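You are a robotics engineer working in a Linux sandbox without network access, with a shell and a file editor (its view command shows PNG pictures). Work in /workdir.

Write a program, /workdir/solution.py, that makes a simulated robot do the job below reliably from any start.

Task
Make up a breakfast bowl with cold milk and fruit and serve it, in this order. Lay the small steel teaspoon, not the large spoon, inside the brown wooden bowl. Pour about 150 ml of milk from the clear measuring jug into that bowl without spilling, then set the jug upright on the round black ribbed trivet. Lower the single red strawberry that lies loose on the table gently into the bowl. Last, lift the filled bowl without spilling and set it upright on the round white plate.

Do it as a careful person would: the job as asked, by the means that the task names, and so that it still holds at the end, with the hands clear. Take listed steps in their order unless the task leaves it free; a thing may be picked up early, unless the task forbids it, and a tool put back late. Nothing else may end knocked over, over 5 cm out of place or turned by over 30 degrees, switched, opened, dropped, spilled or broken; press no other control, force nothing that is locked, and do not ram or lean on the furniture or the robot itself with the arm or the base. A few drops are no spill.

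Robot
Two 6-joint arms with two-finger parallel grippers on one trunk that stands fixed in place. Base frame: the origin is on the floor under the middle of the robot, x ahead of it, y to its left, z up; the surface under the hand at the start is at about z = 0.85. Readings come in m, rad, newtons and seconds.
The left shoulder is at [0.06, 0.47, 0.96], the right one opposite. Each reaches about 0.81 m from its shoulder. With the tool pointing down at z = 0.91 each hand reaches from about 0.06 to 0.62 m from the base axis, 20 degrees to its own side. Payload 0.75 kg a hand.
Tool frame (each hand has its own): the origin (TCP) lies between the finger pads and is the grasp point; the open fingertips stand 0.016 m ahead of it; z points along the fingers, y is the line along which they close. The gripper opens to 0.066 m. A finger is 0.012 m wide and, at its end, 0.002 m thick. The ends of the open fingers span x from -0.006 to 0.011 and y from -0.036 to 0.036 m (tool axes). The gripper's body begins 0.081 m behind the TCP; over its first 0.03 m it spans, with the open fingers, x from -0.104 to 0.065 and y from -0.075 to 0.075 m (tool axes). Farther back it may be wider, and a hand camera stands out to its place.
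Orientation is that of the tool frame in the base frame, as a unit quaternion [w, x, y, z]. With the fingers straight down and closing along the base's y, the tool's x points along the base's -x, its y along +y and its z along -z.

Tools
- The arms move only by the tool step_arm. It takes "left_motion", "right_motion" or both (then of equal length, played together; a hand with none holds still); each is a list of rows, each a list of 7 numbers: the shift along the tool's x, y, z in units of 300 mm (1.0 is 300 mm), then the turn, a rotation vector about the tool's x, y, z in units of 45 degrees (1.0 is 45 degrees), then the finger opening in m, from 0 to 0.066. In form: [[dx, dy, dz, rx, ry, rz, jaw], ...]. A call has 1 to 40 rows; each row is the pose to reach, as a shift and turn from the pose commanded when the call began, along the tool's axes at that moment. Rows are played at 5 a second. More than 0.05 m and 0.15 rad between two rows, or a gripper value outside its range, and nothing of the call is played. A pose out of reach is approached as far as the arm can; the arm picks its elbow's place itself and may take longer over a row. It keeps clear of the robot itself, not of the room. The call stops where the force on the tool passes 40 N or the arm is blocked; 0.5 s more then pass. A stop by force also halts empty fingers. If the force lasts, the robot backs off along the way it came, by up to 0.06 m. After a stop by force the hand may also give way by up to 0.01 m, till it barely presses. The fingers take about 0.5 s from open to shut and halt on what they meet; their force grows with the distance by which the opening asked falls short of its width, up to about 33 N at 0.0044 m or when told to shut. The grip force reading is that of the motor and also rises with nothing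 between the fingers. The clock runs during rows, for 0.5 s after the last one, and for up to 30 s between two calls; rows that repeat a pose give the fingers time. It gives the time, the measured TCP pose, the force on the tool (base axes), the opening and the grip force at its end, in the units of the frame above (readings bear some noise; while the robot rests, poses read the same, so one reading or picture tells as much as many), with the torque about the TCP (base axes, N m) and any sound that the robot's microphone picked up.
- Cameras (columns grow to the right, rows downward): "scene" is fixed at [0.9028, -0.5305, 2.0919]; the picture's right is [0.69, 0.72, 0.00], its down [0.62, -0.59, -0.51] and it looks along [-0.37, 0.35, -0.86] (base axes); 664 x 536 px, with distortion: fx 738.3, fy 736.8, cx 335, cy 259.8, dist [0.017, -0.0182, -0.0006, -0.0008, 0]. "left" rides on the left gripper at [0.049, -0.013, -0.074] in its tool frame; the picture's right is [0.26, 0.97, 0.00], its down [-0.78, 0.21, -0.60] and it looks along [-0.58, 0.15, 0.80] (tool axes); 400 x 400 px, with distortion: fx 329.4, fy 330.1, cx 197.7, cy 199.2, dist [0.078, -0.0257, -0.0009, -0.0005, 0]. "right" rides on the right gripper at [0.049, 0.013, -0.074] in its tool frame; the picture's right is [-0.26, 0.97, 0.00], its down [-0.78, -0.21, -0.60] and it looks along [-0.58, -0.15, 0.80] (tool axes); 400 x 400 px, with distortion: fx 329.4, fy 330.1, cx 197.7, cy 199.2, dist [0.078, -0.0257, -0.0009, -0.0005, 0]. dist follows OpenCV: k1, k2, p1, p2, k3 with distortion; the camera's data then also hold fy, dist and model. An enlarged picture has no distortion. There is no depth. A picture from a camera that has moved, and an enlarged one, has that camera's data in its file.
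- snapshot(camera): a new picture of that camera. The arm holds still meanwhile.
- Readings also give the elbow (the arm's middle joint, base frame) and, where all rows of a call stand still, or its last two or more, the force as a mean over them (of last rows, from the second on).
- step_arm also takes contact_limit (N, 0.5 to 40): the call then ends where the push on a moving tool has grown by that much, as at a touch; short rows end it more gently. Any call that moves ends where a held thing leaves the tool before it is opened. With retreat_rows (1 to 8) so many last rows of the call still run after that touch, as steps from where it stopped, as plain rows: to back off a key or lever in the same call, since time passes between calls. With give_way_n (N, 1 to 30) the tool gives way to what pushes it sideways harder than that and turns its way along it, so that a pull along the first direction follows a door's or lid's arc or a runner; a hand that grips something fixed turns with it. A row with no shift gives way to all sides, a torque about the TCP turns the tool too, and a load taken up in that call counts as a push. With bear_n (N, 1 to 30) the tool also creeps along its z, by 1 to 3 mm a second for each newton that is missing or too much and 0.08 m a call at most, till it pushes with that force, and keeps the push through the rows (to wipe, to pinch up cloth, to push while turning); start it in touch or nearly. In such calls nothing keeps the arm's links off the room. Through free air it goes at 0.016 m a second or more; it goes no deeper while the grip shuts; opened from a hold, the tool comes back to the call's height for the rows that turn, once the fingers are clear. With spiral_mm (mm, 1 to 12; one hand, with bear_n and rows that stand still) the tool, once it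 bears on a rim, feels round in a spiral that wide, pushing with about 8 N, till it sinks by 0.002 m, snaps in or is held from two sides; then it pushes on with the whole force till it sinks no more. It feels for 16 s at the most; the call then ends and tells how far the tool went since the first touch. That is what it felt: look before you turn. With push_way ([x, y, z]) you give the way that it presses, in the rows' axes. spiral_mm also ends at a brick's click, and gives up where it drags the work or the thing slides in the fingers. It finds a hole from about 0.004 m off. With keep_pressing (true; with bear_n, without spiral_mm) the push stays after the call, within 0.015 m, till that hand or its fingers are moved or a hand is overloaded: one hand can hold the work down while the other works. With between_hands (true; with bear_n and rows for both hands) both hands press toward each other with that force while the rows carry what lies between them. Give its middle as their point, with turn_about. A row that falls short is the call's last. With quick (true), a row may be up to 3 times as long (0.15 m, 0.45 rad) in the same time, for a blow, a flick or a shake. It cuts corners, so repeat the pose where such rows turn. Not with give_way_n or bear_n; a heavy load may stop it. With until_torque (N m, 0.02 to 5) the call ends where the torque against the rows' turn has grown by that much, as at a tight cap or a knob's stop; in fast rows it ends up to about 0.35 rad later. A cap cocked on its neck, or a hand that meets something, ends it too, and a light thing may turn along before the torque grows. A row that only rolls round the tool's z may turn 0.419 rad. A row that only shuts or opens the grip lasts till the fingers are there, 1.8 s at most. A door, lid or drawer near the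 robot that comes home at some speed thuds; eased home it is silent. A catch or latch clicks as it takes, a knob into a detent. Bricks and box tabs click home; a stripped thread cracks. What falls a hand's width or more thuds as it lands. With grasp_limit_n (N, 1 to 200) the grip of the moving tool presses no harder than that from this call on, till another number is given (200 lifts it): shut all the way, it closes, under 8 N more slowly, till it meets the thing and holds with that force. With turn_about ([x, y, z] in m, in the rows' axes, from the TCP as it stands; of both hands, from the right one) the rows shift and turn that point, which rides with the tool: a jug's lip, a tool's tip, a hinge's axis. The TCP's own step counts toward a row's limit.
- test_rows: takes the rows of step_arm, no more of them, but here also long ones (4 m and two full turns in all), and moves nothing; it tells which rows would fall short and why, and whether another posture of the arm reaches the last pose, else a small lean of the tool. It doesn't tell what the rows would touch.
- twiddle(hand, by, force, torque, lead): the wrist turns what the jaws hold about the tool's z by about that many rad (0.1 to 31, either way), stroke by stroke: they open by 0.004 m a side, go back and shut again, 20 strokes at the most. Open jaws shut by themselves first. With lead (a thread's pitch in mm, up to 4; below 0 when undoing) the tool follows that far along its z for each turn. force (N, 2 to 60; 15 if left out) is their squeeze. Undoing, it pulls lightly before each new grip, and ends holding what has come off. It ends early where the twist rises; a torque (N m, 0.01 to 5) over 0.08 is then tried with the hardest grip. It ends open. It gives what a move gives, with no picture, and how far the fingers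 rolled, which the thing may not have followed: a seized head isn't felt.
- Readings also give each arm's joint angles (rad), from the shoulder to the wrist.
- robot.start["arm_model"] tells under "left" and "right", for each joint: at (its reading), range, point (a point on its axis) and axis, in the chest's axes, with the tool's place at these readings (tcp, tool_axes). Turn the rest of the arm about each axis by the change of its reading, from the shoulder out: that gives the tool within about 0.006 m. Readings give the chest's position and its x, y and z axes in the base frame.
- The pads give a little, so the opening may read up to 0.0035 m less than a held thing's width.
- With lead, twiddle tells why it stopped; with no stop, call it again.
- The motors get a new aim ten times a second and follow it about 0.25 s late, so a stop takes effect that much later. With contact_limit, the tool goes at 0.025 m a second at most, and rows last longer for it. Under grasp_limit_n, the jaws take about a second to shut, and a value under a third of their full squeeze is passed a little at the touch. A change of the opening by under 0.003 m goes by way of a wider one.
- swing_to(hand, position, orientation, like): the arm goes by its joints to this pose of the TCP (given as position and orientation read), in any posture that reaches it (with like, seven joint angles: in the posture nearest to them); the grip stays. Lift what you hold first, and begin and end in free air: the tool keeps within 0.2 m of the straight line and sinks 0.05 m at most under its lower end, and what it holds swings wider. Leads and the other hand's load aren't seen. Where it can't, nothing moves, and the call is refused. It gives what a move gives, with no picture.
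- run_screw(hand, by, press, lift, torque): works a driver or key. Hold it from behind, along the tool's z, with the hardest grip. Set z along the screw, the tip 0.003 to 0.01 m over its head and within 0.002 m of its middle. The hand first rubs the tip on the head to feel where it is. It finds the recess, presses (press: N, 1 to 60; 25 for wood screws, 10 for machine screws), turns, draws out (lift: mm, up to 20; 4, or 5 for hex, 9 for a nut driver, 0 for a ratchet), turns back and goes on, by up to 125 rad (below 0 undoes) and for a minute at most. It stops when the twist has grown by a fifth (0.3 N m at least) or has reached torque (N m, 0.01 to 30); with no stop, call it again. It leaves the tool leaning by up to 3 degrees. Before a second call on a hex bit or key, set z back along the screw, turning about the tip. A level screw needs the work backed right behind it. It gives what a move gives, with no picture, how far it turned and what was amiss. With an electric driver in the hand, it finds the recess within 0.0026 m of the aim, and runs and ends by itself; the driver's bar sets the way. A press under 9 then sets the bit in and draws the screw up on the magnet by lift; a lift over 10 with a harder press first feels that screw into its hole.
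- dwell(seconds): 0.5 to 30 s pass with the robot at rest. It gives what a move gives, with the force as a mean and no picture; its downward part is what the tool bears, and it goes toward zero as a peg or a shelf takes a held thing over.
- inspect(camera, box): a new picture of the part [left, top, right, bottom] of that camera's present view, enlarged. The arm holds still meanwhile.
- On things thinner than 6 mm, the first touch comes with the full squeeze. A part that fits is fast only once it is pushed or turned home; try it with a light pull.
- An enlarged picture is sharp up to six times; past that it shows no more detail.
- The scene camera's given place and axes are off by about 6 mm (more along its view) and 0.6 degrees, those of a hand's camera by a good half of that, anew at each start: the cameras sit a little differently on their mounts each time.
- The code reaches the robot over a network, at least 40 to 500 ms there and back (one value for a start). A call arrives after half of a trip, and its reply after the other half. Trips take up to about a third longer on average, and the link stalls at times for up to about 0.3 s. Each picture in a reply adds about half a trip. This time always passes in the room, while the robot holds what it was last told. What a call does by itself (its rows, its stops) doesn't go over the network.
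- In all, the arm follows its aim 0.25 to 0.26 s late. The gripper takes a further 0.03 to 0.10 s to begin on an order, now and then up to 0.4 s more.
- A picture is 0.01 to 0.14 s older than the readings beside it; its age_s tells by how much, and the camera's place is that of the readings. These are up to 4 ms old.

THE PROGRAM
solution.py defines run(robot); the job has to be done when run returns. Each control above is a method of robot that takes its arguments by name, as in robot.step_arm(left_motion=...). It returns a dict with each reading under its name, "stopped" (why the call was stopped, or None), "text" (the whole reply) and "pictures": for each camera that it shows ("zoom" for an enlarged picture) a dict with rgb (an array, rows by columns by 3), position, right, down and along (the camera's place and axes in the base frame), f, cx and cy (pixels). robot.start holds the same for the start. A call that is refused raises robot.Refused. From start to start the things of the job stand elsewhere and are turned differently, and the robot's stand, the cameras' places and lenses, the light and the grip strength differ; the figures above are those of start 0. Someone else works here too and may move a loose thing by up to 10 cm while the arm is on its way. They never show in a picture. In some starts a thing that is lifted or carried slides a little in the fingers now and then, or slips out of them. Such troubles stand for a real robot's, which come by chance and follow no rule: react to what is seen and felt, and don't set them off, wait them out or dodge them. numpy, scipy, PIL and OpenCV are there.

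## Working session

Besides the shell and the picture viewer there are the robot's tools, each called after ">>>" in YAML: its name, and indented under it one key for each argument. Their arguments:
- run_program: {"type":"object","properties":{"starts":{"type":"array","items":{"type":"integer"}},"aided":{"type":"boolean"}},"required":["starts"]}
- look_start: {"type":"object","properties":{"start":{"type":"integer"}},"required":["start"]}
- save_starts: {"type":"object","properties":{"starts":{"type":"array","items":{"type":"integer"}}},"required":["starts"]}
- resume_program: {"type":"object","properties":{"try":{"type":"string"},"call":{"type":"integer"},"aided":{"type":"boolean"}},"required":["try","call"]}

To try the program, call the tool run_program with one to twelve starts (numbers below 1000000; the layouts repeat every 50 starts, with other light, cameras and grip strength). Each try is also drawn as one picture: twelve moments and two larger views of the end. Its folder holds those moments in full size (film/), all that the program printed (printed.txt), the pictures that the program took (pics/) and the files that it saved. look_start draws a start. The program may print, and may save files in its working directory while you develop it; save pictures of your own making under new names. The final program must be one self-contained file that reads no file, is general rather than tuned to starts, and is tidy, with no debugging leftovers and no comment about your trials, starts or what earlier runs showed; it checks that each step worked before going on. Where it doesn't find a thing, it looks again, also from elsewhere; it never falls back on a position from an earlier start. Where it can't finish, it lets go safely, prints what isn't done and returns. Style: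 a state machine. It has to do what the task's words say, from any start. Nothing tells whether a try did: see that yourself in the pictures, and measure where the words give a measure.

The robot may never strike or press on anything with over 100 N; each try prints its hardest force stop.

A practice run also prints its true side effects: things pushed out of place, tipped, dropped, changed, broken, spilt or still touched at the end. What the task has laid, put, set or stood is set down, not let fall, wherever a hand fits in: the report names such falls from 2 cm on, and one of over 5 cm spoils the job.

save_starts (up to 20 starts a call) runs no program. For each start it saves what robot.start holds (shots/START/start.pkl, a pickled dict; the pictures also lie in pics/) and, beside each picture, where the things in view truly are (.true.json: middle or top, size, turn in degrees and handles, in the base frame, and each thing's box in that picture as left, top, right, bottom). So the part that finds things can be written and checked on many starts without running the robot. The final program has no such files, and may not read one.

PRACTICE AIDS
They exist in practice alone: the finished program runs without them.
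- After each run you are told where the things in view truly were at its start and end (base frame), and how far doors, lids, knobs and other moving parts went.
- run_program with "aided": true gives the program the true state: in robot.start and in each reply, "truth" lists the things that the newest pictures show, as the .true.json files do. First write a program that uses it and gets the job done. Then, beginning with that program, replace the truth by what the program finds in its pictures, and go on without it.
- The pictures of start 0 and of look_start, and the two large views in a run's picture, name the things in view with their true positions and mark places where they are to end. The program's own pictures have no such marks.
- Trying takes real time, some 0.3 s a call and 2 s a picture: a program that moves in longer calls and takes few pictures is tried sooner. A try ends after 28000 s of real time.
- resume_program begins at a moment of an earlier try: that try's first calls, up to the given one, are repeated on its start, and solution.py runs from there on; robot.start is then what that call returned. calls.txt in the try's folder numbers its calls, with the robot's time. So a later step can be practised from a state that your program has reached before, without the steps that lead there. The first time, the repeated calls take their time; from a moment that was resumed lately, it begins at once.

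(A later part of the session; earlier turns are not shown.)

```bash
cd /workdir; cat dev/src/b_things.py
```

```text
# ---------------------------------------------------------------- the things and how they are found

def ring(radius, height, count=24):
    return radius * heading(np.arange(count) * 2 * np.pi / count) + height * Z


def counter_grid(cell):
    """Places all over the part of the counter that the arms can reach."""
    return table_grid(np.arange(0.17, 0.85, cell), np.arange(-0.5, 0.52, cell))


def offsets(cell, count):
    steps = np.arange(-count, count + 1) * cell
    return table_grid(steps, steps, 0).reshape(-1, 3)


def peaks(scores, places, count, spacing):
    """Indices of the best scores, some way apart from each other."""
    scores, found = scores.ravel(), []
    for _ in range(count):
        found.append(np.argmax(scores))
        scores = np.where(apart(places, places[found[-1]]) < spacing, -np.inf, scores)
    return found


def pinches(spots, leans, pad):
    """Tool poses that close along each spot's y, leaning about it, with this point of the pads on the spot."""
    return combine(spots, turn(Y, rad(leans)), turn(Z, [0, np.pi]), turn(Y, np.pi), shift(pad, -1))


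class Thing:
    """A thing of the job, resting on the counter or on one of its bases. Its origin is where it rests.

    In its frame: GRIPS are the tool poses to hold it by, HULL is points on its outside, POSTS are
    upright tubes (top's middle, inner and outer radius) that the hands keep off, and TOP is the
    surface (radius, height) on which other things rest. JAWS are the openings to take and to
    leave it; held with FORCE, its width reads within WIDTH. SURE is the least score of a sighting.
    """

    name = ""
    GRIPS = HULL = POSTS = TOP = JAWS = WIDTH = None
    FORCE = 200
    SPEED = 0.12
    SURE = 0.35
    SEARCH = [(0.003, 10, [0]), (0.001, 4, [0]), (0.0003, 4, [0])]

    def __init__(self, *bases):
        self.bases, self.guests, self.frame = bases, [], None
        for base in bases:
            base.guests.append(self)

    @property
    def place(self):
        return origin(self.frame)

    @property
    def posts(self):
        posts = np.array(self.POSTS)
        return np.c_[apply(self.frame, posts[:, :3]), posts[:, 3:]]

    def lies_on(self, base, within=0.065):
        known = base in self.bases and self.frame is not None and base.frame is not None
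        return known and apart(self.place, base.place) < within

    @property
    def contents(self):
        return [guest for guest in self.guests if guest.lies_on(self)]

    def put(self, frame):
        """Notes that the thing, with all that lies on it, is now at this frame."""
        for guest in self.contents:
            guest.frame = frame @ inverse(self.frame) @ guest.frame
        self.frame = frame

    def ground(self, points):
        """The height of the counter or the base under each point."""
        heights = np.full(points.shape[:-1], TABLE)
        for base in self.bases:
            if base.frame is not None:
                top = np.interp(apart(points, base.place), *np.transpose(base.TOP), right=-1)
                heights = np.maximum(heights, base.place[2] + top)
        return heights

    def resting(self, frames):
        """These frames, set level and let down onto what is under them."""
        heights = np.minimum(self.ground(origin(frames)), TABLE + 0.02)
        return shift(Z, heights) @ shift(origin(frames) * (1, 1, 0)) @ turn(Z, bearing(frames[..., 0]))

    def fit(self, view, frame):
        """The frame that fits the picture best near the given one, and how sure that is."""
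        for cell, count, yaws in self.SEARCH:
            places = origin(frame) + offsets(cell, count)
            frames = self.resting(combine(shift(places), turn(Z, bearing(frame[:, 0]) + rad(yaws))))
            scores = self.score(view, frames, cell)
            frame = frames[np.argmax(scores)]
        return frame, scores.max()

    def present(self, view, obstacles):
        """Whether the picture shows the thing at its frame; None if it shows too little of that place."""
        share = view.shows(self.outline(view, self.frame[None])[0], obstacles)
        score = self.score(view, shift(offsets(0.001, 3)) @ self.frame, 0.001).max()
        LOG('   present', self.name, view.rgb.shape[0], 'share', share, 'score', score, 'ratio', score / max(share, .01))  #DEV
        return bool(score > 0.7 * self.SURE * share) if share > 0.45 else None


class RoundThing(Thing):
    """A thing found by the outline of its PROFILE (radius, height) in one measure of colour."""

    PROFILE = COLOUR = None
    STEP = 0.05
    AROUND = ring(1, 0, 40)

    def outline(self, view, frames):
        radius, height = np.transpose(self.PROFILE)
        toward = view.eye - origin(frames)
        slope = toward @ self.AROUND.T / toward[:, 2:]
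        outer = np.argmax((radius - height * slope[..., None]) / (toward[:, 2:, None] - height), -1)
        return origin(frames)[:, None] + radius[outer, None] * self.AROUND + height[outer, None] * Z

    def contrast(self, view, outlines, width):
        image = getattr(view, self.COLOUR)
        step = view.sample(image, outlines - width * self.AROUND) - view.sample(image, outlines + width * self.AROUND)
        return np.nan_to_num(np.maximum(step / (np.abs(step) + self.STEP), -0.1)).mean(-1)

    def score(self, view, frames, cell):
        width = max(1.3 * cell, 1.5 * view.footprint(origin(frames[0])), 0.001)
        return self.contrast(view, self.outline(view, frames), width)

    def candidates(self, view):
        frames = self.resting(shift(counter_grid(0.006).reshape(-1, 3)))
        return frames[peaks(self.score(view, frames, 0.004), origin(frames), 3, 0.04)]


class Bowl(RoundThing):
    name = "wooden bowl"
    PROFILE = [(0.0764, 0.063), (0.076, 0.058), (0.0723, 0.045), (0.066, 0.03), (0.0568, 0.018),
               (0.0463, 0.008), (0.033, 0)]
    TOP = np.array([(0, 0.007), (0.03, 0.008), (0.0425, 0.013), (0.0525, 0.022), (0.061, 0.033),
                    (0.0665, 0.046), (0.0705, 0.063), (0.0764, 0.0631)])
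    COLOUR = "brown"
    SURE = 0.3
    GRIPS = pinches(combine(turn(Z, rad(np.arange(0, 360, 20))), shift((0.072, 0, 0.055)), turn(Y, rad(13)),
                            turn(Z, rad(90))), [-36, -18, 0, 18, 36], (0.003, 0, 0.002))
    HULL = np.concatenate([ring(*circle, 16) for circle in PROFILE[::2]])
    POSTS = [(0, 0, 0.012, 0, 0.042), (0, 0, 0.022, 0.044, 0.054), (0, 0, 0.038, 0.056, 0.064),
             (0, 0, 0.063, 0.066, 0.077)]
    JAWS, WIDTH, SPEED = (0.03, 0.026), (0.002, 0.014), 0.06

    def milk_scores(self, view, place, levels):
        """How well the edge of milk at each of these levels is seen against the wood."""
        radii = np.interp(levels, *self.TOP.T[::-1])
        edges = place + radii[:, None, None] * self.AROUND + levels[:, None, None] * Z
        sights = view.eye - edges
        seen = apart(edges + sights * (place[2] + 0.063 - edges[..., 2:]) / sights[..., 2:], place) < 0.066
        scores = 0
        for width in (0.001, 0.002, 0.004):
            step = view.sample(view.white, edges - width * self.AROUND)
            step -= view.sample(view.white, edges + width * self.AROUND)
            scores += (np.clip(np.nan_to_num(step) / 0.6, 0, 1) * seen).sum(1) / (seen.sum(1) + 8) / 3
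        return scores

    def millilitres(self, level):
        levels = np.linspace(self.TOP[0, 1], level, 200)
        return 1e6 * np.pi * np.mean(np.interp(levels, *self.TOP.T[::-1]) ** 2) * (level - levels[0])


class Plate(RoundThing):
    name = "plate"
    PROFILE = [(0.0997, 0.021)]
    COLOUR = "white"
    SURE = 0.3
    POSTS = [(0, 0, 0.022, 0, 0.1)]
    TOP = [(0.05, 0.007), (0.1, 0.021)]


class Trivet(RoundThing):
    name = "trivet"
    PROFILE = [(0.0899, 0.0175), (0.0896, 0.0128)]
    COLOUR = "dark"
    STEP = 0.12
    POSTS = [(0, 0, 0.018, 0, 0.09)]
    TOP = [(0, 0.018), (0.09, 0.018)]


class Strawberry(RoundThing):
    """A cone on its side. Its x axis points from the tip to the leaves."""

    name = "strawberry"
    PROFILE = [(0.011, 0.004), (0.016, 0.015), (0.011, 0.026)]
    COLOUR = "red"
    STEP = 0.2
    AXIS = shift(Z, 0.0135) @ turn(Y, rad(69))
    SHAPE = apply(AXIS, np.concatenate([ring(radius / 1000, along / 1000, 12) for radius, along in (
        (2, -19), (7, -15), (11.5, -8), (14.8, 0), (16.2, 7), (15, 13), (10, 17))]))
    LEAVES = apply(AXIS, ring(0.006, 0.019, 12))
    SURE = 0.19
    GRIPS = pinches(shift((0.006, 0, 0.0158)), [-35, -18, 0, 18, 35], (0.004, 0, 0.01))
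    HULL = SHAPE[::5]
    POSTS = [(0, 0, 0.032, 0, 0.02)]
    JAWS, WIDTH, FORCE = (0.054, 0.042), (0.018, 0.042), 6

    def fit(self, view, frame):
        place = origin(super().fit(view, frame)[0])
        frames = shift(place) @ turn(Z, rad(np.arange(0, 360, 7.5)))
        shapes, moves = apply(frames, self.SHAPE), offsets(0.001, 8)[:, None, None]
        slopes = (shapes - view.eye) / (view.eye - shapes)[..., 2:]
        outlines = np.take_along_axis(shapes, np.argmax(slopes @ self.AROUND.T, 1)[..., None], 1) + moves
        leaves = (view.sample(view.green, apply(frames, self.LEAVES) + moves) > 1.1).mean(-1)
        scores = np.mean([self.contrast(view, outlines, width) for width in (0.001, 0.002, 0.004)], 0)
        move, yaw = np.unravel_index(np.argmax(scores + 0.15 * leaves), scores.shape)
        return shift(moves[move, 0, 0]) @ frames[yaw], scores[move, yaw]


class Jug(RoundThing):
    """Found by the milk in it. Its x axis points from the spout to the handle."""

    name = "jug"
    COLOUR = "white"
    SURE = 0.4
    FULL = 250
    LIP = np.array([-0.072, 0, 0.143])
    HANDLE = np.array([(0.063, 0, 0.1355), (0.072, 0, 0.1355), (0.081, 0, 0.1355), (0.089, 0, 0.133),
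                       (0.094, 0, 0.127)] + [(0.0955, 0, z) for z in np.arange(0.12, 0.035, -0.007)])
    SCALE = np.array([(0.051 + 0.062 * z) * heading(rad(-a)) + z * Z
                      for mark in (0.0675, 0.096, 0.1225) for z in mark + np.arange(-0.004, 0.004, 0.0006)
                      for a in np.arange(78, 112)])
    GRIPS = pinches(shift((0.0955, 0, 0.1)) @ turn(Z, rad(90)), [-76, -64, -52, 52, 64, 76], (0.003, 0, 0))
    HULL = np.concatenate([ring(0.051 + 0.062 * z, z, 12) for z in np.linspace(0, 0.145, 5)] + [HANDLE[::4], [LIP]])
    POSTS = [(0, 0, 0.145, 0, 0.06), (-0.055, 0, 0.145, 0, 0.018), (0.085, 0, 0.14, 0, 0.017)]
    JAWS, WIDTH, SPEED = (0.026, 0.025), (0.005, 0.016), 0.07

    def __init__(self, *bases):
        super().__init__(*bases)
        self.fill(self.FULL)

    def fill(self, millilitres):
        level = 0.005 + millilitres / 7500
        self.PROFILE = [(0.048, 0.005), (0.0478 + 0.062 * level, level)]

    def fit(self, view, frame):
        frame, sure = super().fit(view, frame)
        if sure < self.SURE:
            return frame, sure
        places = origin(frame) + offsets(0.0007, 12)
        scores = self.contrast(view, self.outline(view, shift(places)), 0.001)
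        for circle in (self.PROFILE[1], (0.0595, 0.145)):
            scores += 0.6 * view.alignment(places[:, None] + ring(*circle, 48)).mean(1)
        frames = shift(places[np.argmax(scores)]) @ turn(Z, rad(np.arange(0, 360, 0.75)))
        scores = self.heading_scores(view, frames)
        self.debug = scores  #DEV
        return frames[np.argmax(scores)], sure

    def heading_scores(self, view, frames):
        """How well the handle, the spout and the red scale are seen with the jug so turned."""
        along = unit(np.gradient(self.HANDLE, axis=0))
        thin = np.cross(along, Y)
        side = np.cross(along, apply(inverse(frames), view.eye)[:, None] - self.HANDLE)
        side = unit(np.stack([0.005 * (side * thin).sum(-1), 0.01 * side[..., 1]], -1))
        side = 0.005 * side[..., :1] * thin + 0.01 * side[..., 1:] * Y
        handle = sum(view.alignment(apply(frames, self.HANDLE + sign * side)).mean(1) for sign in (1, -1)) / 2
        angles = rad(np.arange(-26, 27, 4))
        spout = -heading(angles) * (0.06 + 0.0125 * np.exp(-(angles / rad(17)) ** 2))[:, None] + 0.144 * Z
        tint = (view.soft[..., 0] - view.soft[..., 1]) / (view.soft[..., 0] + 60)
        marks = np.clip(tint - cv2.morphologyEx(tint, cv2.MORPH_OPEN, np.ones((11, 11))) - 0.02, 0, 0.04) / 0.04
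        scale = np.nan_to_num(view.sample(marks, apply(frames, self.SCALE))).mean(1)
        return handle + 0.3 * view.alignment(apply(frames, spout)).mean(1) + scale


class Teaspoon(Thing):
    """Found by the run of its edges. Its origin is under the scoop, its handle along -x."""

    name = "teaspoon"
    SIDE = np.array([(-116, 0, 2.8), (-114, 3.3, 2.6), (-109, 4.7, 2), (-98, 4.8, 2.3), (-87, 4.6, 3.3),
                     (-76, 4.2, 5), (-66, 3.8, 6.8), (-56, 3.2, 8.7), (-46, 2.7, 10.5), (-36, 2.3, 11.9),
                     (-25, 2.4, 12), (-21, 7, 10.5), (-16, 11, 9.6), (-8, 13.8, 9), (0, 14.5, 9),
                     (8, 13.3, 9), (16, 10, 9.2), (21, 5.5, 9.4), (23.5, 0, 9.5)]) / 1000
    OUTLINE = np.r_[SIDE, SIDE[-2::-1] * (1, -1, 1)]
    SURE = 0.42
    SEARCH = [(0.003, 6, np.arange(0, 360, 2.5)), (0.001, 6, np.arange(-4, 4.1, 0.8)),
              (0.0004, 3, np.arange(-1, 1.1, 0.25))]
    GRIPS = pinches(shift((-0.054, 0, 0.0095)), [-42, -30, -15, 0, 15, 30, 42], (0.004, 0, 0.0095))
    HULL = OUTLINE[::2]
    POSTS = [(0, 0, 0.01, 0, 0.018)] + [(x, 0, z + 0.002, 0, 0.007) for x, _, z in SIDE[1:11]]
    JAWS, WIDTH = (0.03, 0.022), (0.0015, 0.013)

    def resting(self, frames):
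        """As for any thing, with the handle leaning on whatever is under it."""
        frames, along = super().resting(frames), np.arange(0.05, 0.115, 0.002)
        slope = ((self.ground(apply(frames, np.outer(along, -X))) - frames[..., 2, 3:]) / (along + 0.011)).max(-1)
        return frames @ shift(Z, 0.011 * slope) @ turn(Y, np.arctan(slope))

    def outline(self, view, frames):
        return apply(frames, self.OUTLINE)

    def score(self, view, frames, cell):
        dull = view.sample(view.busy, apply(frames, self.SIDE[1:-1] * (1, 0, 1))) < 0.2
        return view.alignment(self.outline(view, frames), 0.3 * cell).mean(1) - 0.4 * dull.mean(1) ** 2

    def candidates(self, view):
        """Frames whose scoop lies on a patch of colourless glints."""
        places = counter_grid(0.0015)
        flat = view.sample(view.rgb, places + 0.006 * Z)
        grey = np.nan_to_num(flat.mean(2))
        other = ~(blur(np.ptp(flat, axis=2), 3) < 0.25 * blur(grey, 3))
        other |= blur(grey, 6) < 0.4 * np.percentile(grey[grey >= min(5, grey.max())], 70)
        glints = np.sqrt(np.abs(cv2.cornerMinEigenVal(np.log(grey + 60), 5))) * ~other
        places = places.reshape(-1, 3)
        return shift(sorted(places[peaks(blur(glints, 6), places, 5, 0.04)], key=norm))
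```

```bash
cd /workdir; cat dev/src/c_arm.py
```

```text
# ---------------------------------------------------------------- arms

class Kinematics:
    """Waist, shoulder, elbow and a roll-pitch-roll wrist; all angles right-handed."""

    def __init__(self, model, chest):
        self.used = [i for i, (low, high) in enumerate(model["range"]) if high > low]
        mirror = np.sign(model["axis"][0][2])
        self.sign = np.array([mirror, 1, 1, mirror, 1, mirror])
        self.limits = np.sort(np.array(model["range"])[self.used] * self.sign[:, None], 1)
        shoulder, elbow, wrist = np.array(model["point"])[self.used][[1, 2, 4]]
        self.shoulder = shoulder + chest
        self.upper = np.linalg.norm(elbow - shoulder)
        self.fore = np.linalg.norm(wrist - elbow)
        self.hand = np.linalg.norm(model["tcp"] - wrist)
        self.crook = np.arccos((elbow - shoulder)[2] / self.upper) - model["at"][1]

    def angles(self, reading):
        return np.array(reading)[self.used] * self.sign

    def reading(self, q):
        reading = np.zeros(7)
        reading[self.used] = q * self.sign
        return reading.tolist()

    def chain(self, q):
        """The tool's pose, and a point on and the axis of each joint."""
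        q = np.moveaxis(q, -1, 0)
        waist = shift(self.shoulder) @ turn(Z, q[0])
        elbow = waist @ turn(Y, q[1] + self.crook) @ shift(Z, self.upper)
        wrist = elbow @ turn(Y, q[2] - self.crook) @ shift(Z, self.fore) @ turn(Z, q[3])
        tool = wrist @ turn(Y, q[4]) @ turn(Z, q[5]) @ shift(Z, self.hand)
        frames = np.stack([waist, waist, elbow, wrist, wrist, tool @ shift(Z, -self.hand)], -3)
        return tool, origin(frames), np.einsum("...jab,jb->...ja", frames[..., :3, :3], [Z, Y, Y, Z, Y, Z])

    def forward(self, q):
        return self.chain(q)[0]

    def reach(self, wrist):
        """The first three angles that bring the wrist to this point, or as near as can be."""
        wrist = wrist - self.shoulder
        cos = ((wrist ** 2).sum(-1) - self.upper ** 2 - self.fore ** 2) / (2 * self.upper * self.fore)
        bend = np.arccos(np.clip(cos, -1, 1))
        lean = np.arctan2(apart(wrist, 0), wrist[..., 2])
        lean -= np.arctan2(self.fore * np.sin(bend), self.upper + self.fore * np.cos(bend))
        return [bearing(wrist), lean - self.crook, bend + self.crook]

    def solve(self, tool, branch):
        """The posture for this pose whose wrist is pitched to the side given by branch, 1 or -1."""
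        arm = self.reach(apply(tool, -self.hand * Z))
        m = np.swapaxes(turn(Z, arm[0]) @ turn(Y, arm[1] + arm[2]), -1, -2) @ tool
        wrist = [bearing(branch * m[..., 2]), branch * np.arccos(np.clip(m[..., 2, 2], -1, 1)),
                 bearing(branch * m[..., 2, :2] * (-1, 1))]
        return np.stack(arm + wrist, -1)

    def raised(self, q, heights):
        """Postures like q with the wrist higher by each of these heights."""
        wrist = self.chain(q)[1][-1] - self.shoulder
        higher = wrist + np.outer(heights, Z)
        higher[:, :2] *= np.minimum(np.sqrt(np.maximum(max(norm(wrist), 0.56) ** 2 - higher[:, 2:] ** 2, 0.01))
                                    / apart(wrist, 0), 1)
        return np.c_[np.stack(self.reach(higher + self.shoulder), 1), np.tile(q[3:], (len(higher), 1))]

    def room(self, path):
        """The least angle along a path to a joint's end, a straight elbow or a straight wrist."""
        ends = np.minimum(path - self.limits[:, 0], self.limits[:, 1] - path).min(-1)
        room = np.min([ends, (path[..., 2] - self.crook) / 2 - 0.1, np.abs(path[..., 4]) - 0.15], 0).min(-1)
        return np.where(np.abs(np.diff(path, axis=-2)).max((-1, -2), initial=0) < 1.2, room, -1)


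class PoseError:
    """How far the tool truly lies from its reading, learnt from the poses that were seen.

    A Gaussian process whose main part is linear in the offsets and the sag of the joints and
    in the misplacement of the arm's foot, of the tool and of the scene camera.
    """

    SPREAD = np.repeat([0.03, 0.008, 0.015, 0.003, 0.0007, 0.005, 0.01], [6, 6, 3, 3, 3, 3, 3])
    LOCAL = np.repeat([0.002, 0.008], 3)
    NOISE = np.repeat([0.0004, 0.002], 3)

    def __init__(self, kinematics):
        self.kinematics = kinematics
        self.seen = []

    def basis(self, q):
        tool, points, axes = self.kinematics.chain(q)
        levers, frame = origin(tool)[..., None, :] - points, np.swapaxes(tool[..., :3, :3], -1, -2)
        zero = np.zeros_like(frame)
        eye, swept = zero + np.eye(3), np.cross(axes, levers)
        load = np.cross(axes, apply(tool, np.array([[-0.01, 0, -0.11]])) - points)[..., 2]
        sag = np.tanh(load / [1, 0.4, 0.3, 0.04, 0.04, 0.005])[..., None]
        twists = np.block([[swept, axes], [swept * sag, axes * sag], [eye * (1, 1, 0.1), zero],
                           [np.cross(eye, levers[..., :1, :]), eye], [frame, zero], [zero, frame],
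                           [eye * (origin(tool) - TABLE * Z)[..., None, :], zero]])
        return np.swapaxes(twists, -1, -2) * self.SPREAD

    def kinship(self, q):
        return np.exp(-0.5 * (((self.postures - q[..., None, :]) / [0.4, 0.3, 0.4, 0.6, 0.5, 0.8]) ** 2).sum(-1))

    def add(self, q, twist, covariance):
        self.seen.append((q, self.basis(q), twist, covariance + np.diag(self.NOISE ** 2)))
        self.postures = np.array([seen[0] for seen in self.seen])
        basis = np.concatenate([seen[1] for seen in self.seen])
        kernel = basis @ basis.T + np.kron(self.kinship(self.postures), np.diag(self.LOCAL ** 2))
        for i, seen in enumerate(self.seen):
            kernel[6 * i:6 * i + 6, 6 * i:6 * i + 6] += seen[3]
        weights = np.linalg.solve(kernel, np.concatenate([seen[2] for seen in self.seen]))
        self.linear, self.local = basis.T @ weights, weights.reshape(-1, 6) * self.LOCAL ** 2

    def at(self, q):
        return self.basis(q) @ self.linear + self.kinship(q) @ self.local if self.seen else np.zeros(6)


# The three edges that outline a fingertip in the hand camera; y counts from the pad outward.
FINGER_EDGES = np.array([[[14.7, 15.5, -14.0], [8.6, 3.25, 15.4]],
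                         [[8.6, 0.05, 15.4], [-0.7, 0.05, 15.4]],
                         [[-0.7, 0.05, 15.4], [-14.7, 3.9, -24.0]]]) / 1000


def fit_camera_mount(view, opening):
    """How far the camera sits off its given place, from a view posed in the tool's frame."""
    along = np.linspace(0.12, 0.88, 10)[:, None]
    finger = FINGER_EDGES[:, :1] * (1 - along) + FINGER_EDGES[:, 1:] * along + (0, opening / 2, 0)
    points = np.r_[finger, finger * (1, -1, 1)]
    uv = view.project(points)
    normals = unit(uv[:, -1:] - uv[:, :1])[..., ::-1] * (-1, 1) * np.repeat([1, -1], 3)[:, None, None]
    points, normals = points.reshape(-1, 3), np.repeat(normals[:, 0], len(along), 0)
    trials = np.mgrid[-12:13:1.5, -12:13:1.5, -18:19:3].reshape(3, -1).T / 1000 @ view.pose[:3, :3].T
    uv = view.project(points - trials[:, None])
    contrast = pixels(view.dark, uv - 4 * normals) - pixels(view.dark, uv + 4 * normals)
    offset = trials[np.argmax(np.clip(np.nan_to_num(contrast), -0.3, 0.3).mean(1))]
    for reach in (10, 5, 4):
        steps = np.arange(-reach, reach + 0.1, 0.33)
        uv = view.project(points - offset)
        at, drop = steepest_drop(pixels(view.dark, uv[:, None] + normals[:, None] * steps[:, None]), steps)
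        fit = least_squares(lambda x: (((view.project(points - x) - uv) * normals).sum(1) - at) * (drop > 0.04),
                            offset, loss="soft_l1", x_scale=1e-3)
        offset = fit.x
    return offset, np.mean((drop > 0.04) & (np.abs(fit.fun) < 1))


class Arm:
    """One arm with its hand camera. Poses are true ones; the readings are corrected for."""

    FRICTION = np.array([0.003, 0.012, 0.004, 0.003, 0.003, 0.003])
    FINGER = np.array([(4, 2, 16)] + [(x, y, z) for half, y, z in ((10, 8, 0), (17, 16, -20), (30, 24, -55))
                                      for x in (-half, half)]) / 1000
    BODY = np.array([(x, y, z) for x in (-38, 33) for y in (-75, -38, 0, 38, 75) for z in (-78, -100)]
                    + [(x, y, z) for x, z in ((-113, -113), (-100, -96), (-70, -137), (62, -83), (50, -68))
                       for y in (-25, 25)]) / 1000

    def __init__(self, robot, side, readings):
        self.robot, self.side, self.readings = robot, side, readings
        self.kin = Kinematics(robot.start["arm_model"][side], np.array(robot.start["chest position"]))
        self.error = PoseError(self.kin)
        self.parked = np.array([0.7 * np.sign(self.kin.shoulder[1]), -0.3, 1.6, 0, 1.7, 0])
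        self.counter = None
        self.mounts = []
        self.jaw = OPEN
        self.strain = np.zeros(6)
        self.load = self.grip = None

    def read(self, name):
        return self.readings[f"{self.side}_{name}"]

    @property
    def q(self):
        return self.kin.angles(self.read("joint angles"))

    @property
    def read_tool(self):
        return pose(Rotation.from_quat(np.roll(self.read("orientation"), -1)).as_matrix(), self.read("position"))

    @property
    def tool(self):
        return nudge(self.read_tool, self.error.at(self.q))

    @property
    def carried(self):
        """The frame of the thing in the hand; grip is the tool's pose in that frame."""
        return self.tool @ inverse(self.grip)

    def hand(self, jaw):
        """Points on the hand, in the tool's frame."""
        finger = self.FINGER + jaw / 2 * Y
        return np.r_[finger, finger * (1, -1, 1), self.BODY]

    def clouds(self):
        """Points about each part of the arm, and about its load."""
        hand, count = apply(self.tool, self.hand(self.read("opening"))), len(self.FINGER)
        clouds = np.split(hand, [count, 2 * count])
        joints = np.r_[self.kin.chain(self.q)[1][1:4], [apply(self.tool, -0.13 * Z)]]
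        for link in zip(joints, joints[1:]):
            clouds.append(np.concatenate([end + side * np.eye(3) for end in link for side in (0.045, -0.045)]))
        return clouds + ([apply(self.carried, self.load.HULL)] if self.load else [])

    # -- seeing

    def mounted(self, data):
        """The picture, posed in the tool's frame."""
        view = View(data)
        view = view.placed(inverse(self.read_tool) @ view.pose)
        if len(self.mounts) < 5 and self.read("opening") > 0.06:
            offset, support = fit_camera_mount(view, self.read("opening"))
            if support > 0.6:
                self.mounts.append(offset)
        return view.placed(shift(np.median(self.mounts or [np.zeros(3)], 0)) @ view.pose)

    def look(self):
        """A new picture of the hand camera, which also tells where the hand is."""
        reply = self.robot.snapshot(camera=self.side)
        view = self.mounted(reply["pictures"][self.side])
        self.learn(view, self.q, self.read_tool)
        KEEP(self.side, view.placed(self.tool @ view.pose), reply, self.tool)  #DEV
        return view.placed(self.tool @ view.pose)

    def learn(self, view, q, read_tool):
        guess = nudge(read_tool, self.error.at(q))
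        found = self.counter.locate(view.placed(guess @ view.pose), 30 if self.error.seen else 70)
        if not found:
            LOG('  ', self.side, 'look: no match')  #DEV
            return
        camera, rays, points = found
        tool = camera @ inverse(view.pose)
        errors = [sighting_error(nudge(tool, step) @ view.pose, rays, points) for step in 1e-5 * np.eye(7, 6)]
        slopes = (np.array(errors[:6]) - errors[6]) / 1e-5
        patches = len(np.unique(np.round(points / 0.04), axis=0))
        covariance = inverse(slopes @ slopes.T) * 2 * len(points) / patches * (1 + (60 / len(points)) ** 2)
        covariance[:3, :3] += np.eye(3) * (0.006 * norm(points.mean(0) - origin(tool))) ** 2
        self.error.add(q, gap(read_tool, tool), covariance)
        LOG('  ', self.side, 'look', len(points), 'err', FMT(gap(read_tool, tool)), 'new', FMT(gap(guess, tool)), 'sd', FMT(np.sqrt(np.diag(covariance))))  #DEV

    # -- moving

    def solve(self, tools, branch=None):
        """The postures that truly bring the tool to these poses."""
        branch = branch or np.sign(self.q[4])
        q = self.kin.solve(tools, branch)
        for _ in range(2):
            q = self.kin.solve(nudge(tools, -self.error.at(q)), branch)
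        return q

    def note(self, reply):
        """Takes over the readings of a reply; False if the call was stopped."""
        self.readings.update(reply)
        if reply["stopped"] or 'sound' in reply['text']: LOG('STOP', reply["stopped"], [l for l in reply['text'].split('\n') if 'sound' in l], self.read('contact_force'))  #DEV
        if reply["stopped"]:
            self.strain = np.zeros(6)
        if self.load and self.read("opening") < self.load.WIDTH[0]:
            raise Trouble(f"the {self.unload().name} slipped out of the fingers")
        return not reply["stopped"]

    def command(self, rows, **options):
        motion = [[*map(float, row), self.jaw] for row in rows]
        return self.note(self.robot.step_arm(**{f"{self.side}_motion": motion}, **options))

    def play(self, path, speed=0.25):
        """Runs through the postures, easing in and out, each joint led by its friction."""
        path = np.r_[[self.q], path]
        tools = self.kin.forward(path)
        steps = gap(tools[:-1], tools[1:])
        cost = np.max([norm(steps[:, :3], axis=1), 0.35 * norm(steps[:, 3:], axis=1),
                       0.15 * np.abs(np.diff(path, axis=0)).max(1)], 0)
        least = np.maximum(norm(steps[:, :3], axis=1) / 0.16, norm(steps[:, 3:], axis=1) / 0.48)
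        clock = np.r_[0, np.cumsum(np.maximum(cost / speed, least) + 1e-9)]
        phase = np.linspace(0, 1, int(clock[-1] * 5) + 4)
        times = clock[-1] * phase ** 2 * (3 - 2 * phase)
        path = np.stack([np.interp(times, clock, joint) for joint in path.T], 1)
        strains = [self.strain]
        for step in np.diff(path, axis=0):
            strains.append(np.clip(strains[-1] + 3 * step, -self.FRICTION, self.FRICTION))
        aims = self.kin.forward(path + strains - self.strain)
        for first in range(0, len(aims) - 1, 40):
            rows = gap(np.eye(4), inverse(aims[first]) @ aims[first + 1:first + 41])
            if not self.command(rows / np.repeat([0.3, np.pi / 4], 3)):
                return False
        self.strain = np.clip(strains[-1] + path[-1] - self.q, -self.FRICTION, self.FRICTION)
        return True

    def follow(self, tools, speed=0.1):
        """Through these poses; False if it was stopped."""
        path = self.solve(tools)
        if self.kin.room(path) < -0.09:
            raise Trouble("a pose is out of reach")
        done = self.play(path, speed)
        if VERBOSE: LOG('      step', self.side, tools[-1][:3, 3], FMT(gap(tools[-1], self.tool)), self.read('contact_force'))  #DEV
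        return done

    def miss(self, goal):
        twist = gap(self.tool, goal)
        return max(norm(twist[:3]), 0.1 * norm(twist[3:]))

    def move(self, goal, within=0.004, speed=0.1):
        """Straight to the goal, correcting until the tool is there."""
        pushed = 0
        while self.miss(goal) > within and pushed < 0.04:
            self.follow(line(self.tool, goal), speed)
            pushed += max(self.miss(goal), 0.006)
        if self.miss(goal) > within + 0.008:
            raise Trouble("the arm is held up")

    def swing(self, q):
        """By the joints to the posture q."""
        tool = self.kin.forward(q)
        self.strain = np.zeros(6)
        return self.note(self.robot.swing_to(
            hand=self.side, position=origin(tool).tolist(), like=self.kin.reading(q),
            orientation=np.roll(Rotation.from_matrix(tool[:3, :3]).as_quat(), 1).tolist()))

    def set_jaw(self, opening, force=200):
        self.jaw, self.load = opening, None
        self.command(np.zeros((5 if opening else 10, 6)), grasp_limit_n=force)
        return self.read("opening")

    def back_off(self, tool, distance):
        """Backs off from this pose along the fingers, as far as that is in reach."""
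        tools = line(self.tool, tool @ shift(Z, -distance))
        tools = tools[np.logical_and.accumulate(self.kin.room(self.solve(tools)[:, None]) > -0.09)]
        if len(tools):
            self.follow(tools, 0.06)

    def grasp(self, thing, grip):
        """Shuts the fingers, which centre the thing between them."""
        width = self.set_jaw(0, thing.FORCE)
        LOG('   width', width, self.read('finger_force'))  #DEV
        if not thing.WIDTH[0] < width < thing.WIDTH[1]:
            self.set_jaw(thing.JAWS[0])
            raise Trouble(f"the fingers did not close on the {thing.name}")
        reached = inverse(thing.frame) @ self.tool
        self.load, self.grip = thing, reached @ shift(Y, origin(inverse(reached) @ grip)[1])

    def unload(self):
        thing, self.load = self.load, None
        thing.put(thing.resting(self.carried))
        return thing

    def release(self):
        tool = self.tool
        self.set_jaw(self.unload().JAWS[1])
        self.back_off(tool, 0.02)
```

```bash
cd /workdir; cat dev/src/d_plan.py
```

```text
# ---------------------------------------------------------------- planning

APPROACH = 0.07
LIFT = 0.035
ALL_ROUND = turn(Z, rad(np.arange(0, 360, 15)))


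def descents(frames, height):
    """For each frame, the way down onto it from that height."""
    return shift(Z, np.linspace(height, 0, 3)) @ frames[:, None]


def tipped(degrees):
    """The jug's frame when tipped so far, in a frame at the bowl whose x points toward the jug."""
    back = np.interp(degrees, [0, 30, 45, 60], [0.095, 0.05, 0.03, 0.02])
    high = np.interp(degrees, [0, 15, 30, 45, 60], [0.183, 0.173, 0.153, 0.126, 0.1])
    return shift(X, back) @ shift(Z, high) @ turn(Y, -rad(degrees)) @ shift(-Jug.LIP)


def segment_distance(points, start, end):
    along, points = (end - start)[..., None, :], points - start[..., None, :]
    share = np.clip((points * along).sum(-1) / (along ** 2).sum(-1), 0, 1)
    return norm(points - share[..., None] * along, axis=-1)


class Planner:
    """Chooses grips, postures and ways that are in reach and keep clear of the other things.

    A stage is a stack of alternatives, each a short run of frames for the held thing.
    """

    def __init__(self, arms, things):
        self.arms, self.things = arms, things

    @staticmethod
    def limbs(tool, joints):
        """Points along the forearm and the back of the hand."""
        elbow, wrist, palm = joints[..., 2, :], joints[..., 3, :], apply(tool, -0.13 * Z)
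        return np.concatenate([np.linspace(elbow, wrist, 7, axis=-2), np.linspace(wrist, palm, 3, axis=-2)], -2)

    def points(self, arm, q):
        tool, joints, _ = arm.kin.chain(q)
        return np.concatenate([apply(tool, arm.hand(OPEN)), self.limbs(tool, joints)], -2)

    def swept(self, arm, frames):
        """Points that the arm and its load pass while that goes through these frames."""
        return np.vstack([*self.points(arm, arm.solve(frames @ arm.grip)), *apply(frames, arm.load.HULL)])

    def distance(self, points, arm, skip):
        """From the nearest of the points to anything but this arm and the things in skip."""
        other = self.arms[arm is self.arms[0]]
        tool, joints, _ = other.kin.chain(other.q)
        posts = [thing.posts for thing in self.things if thing.frame is not None and thing not in skip]
        posts.append([(*point + 0.04 * Z, 0, 0.06) for point in self.limbs(tool, joints)[::2]])
        posts.append([(*apply(tool, -0.07 * Z) + 0.08 * Z, 0, 0.12), (*arm.kin.shoulder + 0.03 * Z, 0, 0.085)])
        least = np.inf
        for *top, inner, outer in np.concatenate(posts):
            radius, above = apart(points, top), points[..., 2] - top[2]
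            beside = np.maximum(radius - outer, inner - radius) if inner else radius - outer
            outside = np.hypot(np.maximum(beside, 0), np.maximum(above, 0))
            least = np.minimum(least, outside + np.minimum(np.maximum(beside, above), 0))
        return least.min(-1)

    def clearance(self, arm, q, thing=None, grip=None, support=None):
        """The free space in each posture, about a hand that is empty, at a thing or gripping it."""
        tool, joints, _ = arm.kin.chain(q)
        tool = nudge(tool, arm.error.at(q))
        jaw = OPEN if thing is None else thing.JAWS[grip is not None]
        hand, limbs = apply(tool, arm.hand(jaw)), self.limbs(tool, joints)
        lowest = (hand[..., -len(arm.BODY):, 2] if thing else hand[..., 2]).min(-1)
        moving = [thing] if grip is None else [thing, *thing.contents]
        gaps = [self.distance(hand, arm, moving), self.distance(limbs, arm, moving) - 0.035,
                lowest - TABLE, limbs[..., 2].min(-1) - TABLE - 0.04]
        if grip is not None:
            load = apply(tool @ inverse(grip), thing.HULL)
            gaps.append(self.distance(load, arm, [*moving, support, *(support.contents if support else [])]))
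            hand = np.concatenate([hand, load], -2)
        for link in (1, 2):
            gaps.append(segment_distance(hand, joints[..., link, :], joints[..., link + 1, :]).min(-1) - 0.035)
        return np.min(gaps, 0)

    def rate(self, arm, tools, branch, *held):
        """The postures for these runs of poses and how awkward each run is; infinite if impossible."""
        paths, cost = arm.kin.solve(tools, branch), np.full(len(tools), np.inf)
        hopeful = arm.kin.room(paths) > -0.101
        hopeful &= norm(apply(tools, -arm.kin.hand * Z) - arm.kin.shoulder, axis=-1).max(1) < 0.62
        if hopeful.any():
            paths[hopeful] = arm.solve(tools[hopeful], branch)
            room, free = arm.kin.room(paths[hopeful]), self.clearance(arm, paths[hopeful], *held).min(1)
            awkward = np.maximum(1 - room / 0.25, 0) ** 2 + 3 * np.maximum(1 - free / 0.025, 0) ** 2
            cost[hopeful] = np.where((room > 0) & (free > 0.002), awkward, np.inf)
        return paths, cost

    def carry(self, arm, thing, grip, q, start, end):
        """Postures that take a thing from one frame to another, level and low where that can be."""
        spin = gap(start, end)[5]
        share = np.linspace(0, 1, 25)
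        aside = np.cross(Z, unit(origin(end) - origin(start)))
        ways = [(6 * rise + abs(bulge) + 0.03 * abs(yaw), rise, bulge, yaw) for rise in (0, 0.02, 0.06, 0.1)
                for bulge in (0, 0.04, -0.04, 0.09, -0.09, 0.15, -0.15) for yaw in (spin, spin - np.copysign(2 * np.pi, spin))]
        runs = []
        for _, rise, bulge, yaw in ways:
            rest = gap(start, turn(Z, -yaw) @ end)[3:]
            places = np.linspace(origin(start), origin(end), 25) + np.outer(np.sin(np.pi * share), bulge * aside)
            places[:, 2] = places[:, 2].max() + rise
            across = shift(places) @ turn(Z, share * yaw) @ turn(rest, share) @ pose(start[:3, :3])
            runs.append(np.r_[shift(origin(across[0]) - origin(start), share[3::5]) @ start, across,
                              shift(origin(across[-1]) - origin(end), share[20::-5]) @ end])
        paths, cost = self.rate(arm, np.array(runs) @ grip, np.sign(q[4]), thing, grip)
        cost += [3 * way[0] for way in ways]
        return paths[np.argmin(cost)], cost.min()

    def deliver(self, arm, thing, grip, q, start, stages):
        """The cost of all the (stage, support) to come, the first one's frames and the way there."""
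        if not stages:
            return 0, None, None
        stage, support = stages[0]
        paths, cost = self.rate(arm, stage @ grip, np.sign(q[4]), thing, grip, support)
        cost += 0.05 * np.abs(paths[:, 0] - q).sum(1)
        best = (np.inf, None, None)
        for i in np.argsort(cost)[:10]:
            if cost[i] + 0.3 * len(stages) >= best[0]:
                break
            way, effort = self.carry(arm, thing, grip, q, start, stage[i, 0])
            if cost[i] + effort < best[0]:
                effort += self.deliver(arm, thing, grip, paths[i, 0], stage[i, 0], stages[1:])[0]
            best = min(best, (cost[i] + effort, stage[i], way), key=lambda plan: plan[0])
        return best

    def take(self, thing, stages):
        """The arm, grip and posture to start from that best serve all the (stage, support) to come."""
        grips, frame = thing.GRIPS, thing.frame
        lifted = shift(Z, LIFT) @ frame
        tools = np.stack([frame @ grips @ shift(Z, -APPROACH), frame @ grips, lifted @ grips], 1)
        choices = []
        for arm in self.arms:
            for branch in (1, -1):
                paths, cost = self.rate(arm, tools, branch, thing)
                cost += 1 + grips[:, 2, 2]
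                for i in np.flatnonzero(np.isfinite(cost)):
                    hope, q = cost[i], paths[i, -1]
                    for stage, support in stages:
                        postures, costs = self.rate(arm, stage @ grips[i], branch, thing, grips[i], support)
                        costs += 0.05 * np.abs(postures[:, 0] - q).sum(1)
                        hope, q = hope + costs.min(), postures[np.argmin(costs), 0]
                    choices.append((hope, cost[i], arm, grips[i], paths[i]))
        best = (np.inf, None, None, None)
        for count, (hope, cost, arm, grip, path) in enumerate(sorted(choices, key=lambda choice: choice[0])):
            if hope + 0.2 >= best[0] or count > (5 if np.isfinite(best[0]) else 20):
                break
            cost += self.deliver(arm, thing, grip, path[-1], lifted, stages)[0]
            best = min(best, (cost, arm, grip, path[0]), key=lambda plan: plan[0])
        return best

    def transit(self, arm, goal):
        """Postures up, across and down that take the empty hand to the posture goal."""
        needed = min(0.04, self.clearance(arm, np.array([arm.q, goal])).min() - 0.004)
        ways = []
        for height in np.arange(0.95, 1.41, 0.05):
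            up, down = (arm.kin.raised(q, np.linspace(0, max(height - arm.kin.chain(q)[1][-1, 2], 0), 8))
                        for q in (arm.q, goal))
            way = up, np.linspace(up[-1], down[-1], 40), down[::-1]
            free = [self.clearance(arm, part) for part in way]
            spare = min(np.concatenate(free).min() - needed, free[1][4:-4].min() - 0.04)
            ways.append((min(spare, 0) - 0.01 * height, way))
        return max(ways, key=lambda way: way[0])[1]

    def vantage(self, arm, target, shunned=None):
        """A posture whose camera looks at the target, well away from a cloud of shunned points."""
        above = turn(Y, rad(201)) @ shift([(0.08, 0, -0.24), (0.1, 0, -0.3)])
        tools = combine(shift(target), ALL_ROUND[::2], turn(Y, rad([15, 30, 42])), ALL_ROUND[::2], above)
        paths, cost = self.rate(arm, tools[:, None], 1)
        cost += 0.05 * np.abs(paths[:, 0, 3::2]).sum(1) + apart(apply(tools, -0.07 * Z), target)
        if shunned is not None:
            cost += 20 * np.maximum(0.12 - KDTree(shunned).query(self.points(arm, paths[:, 0]))[0].min(1), 0)
        return paths[np.argmin(cost), 0] if np.isfinite(cost.min()) else None
```

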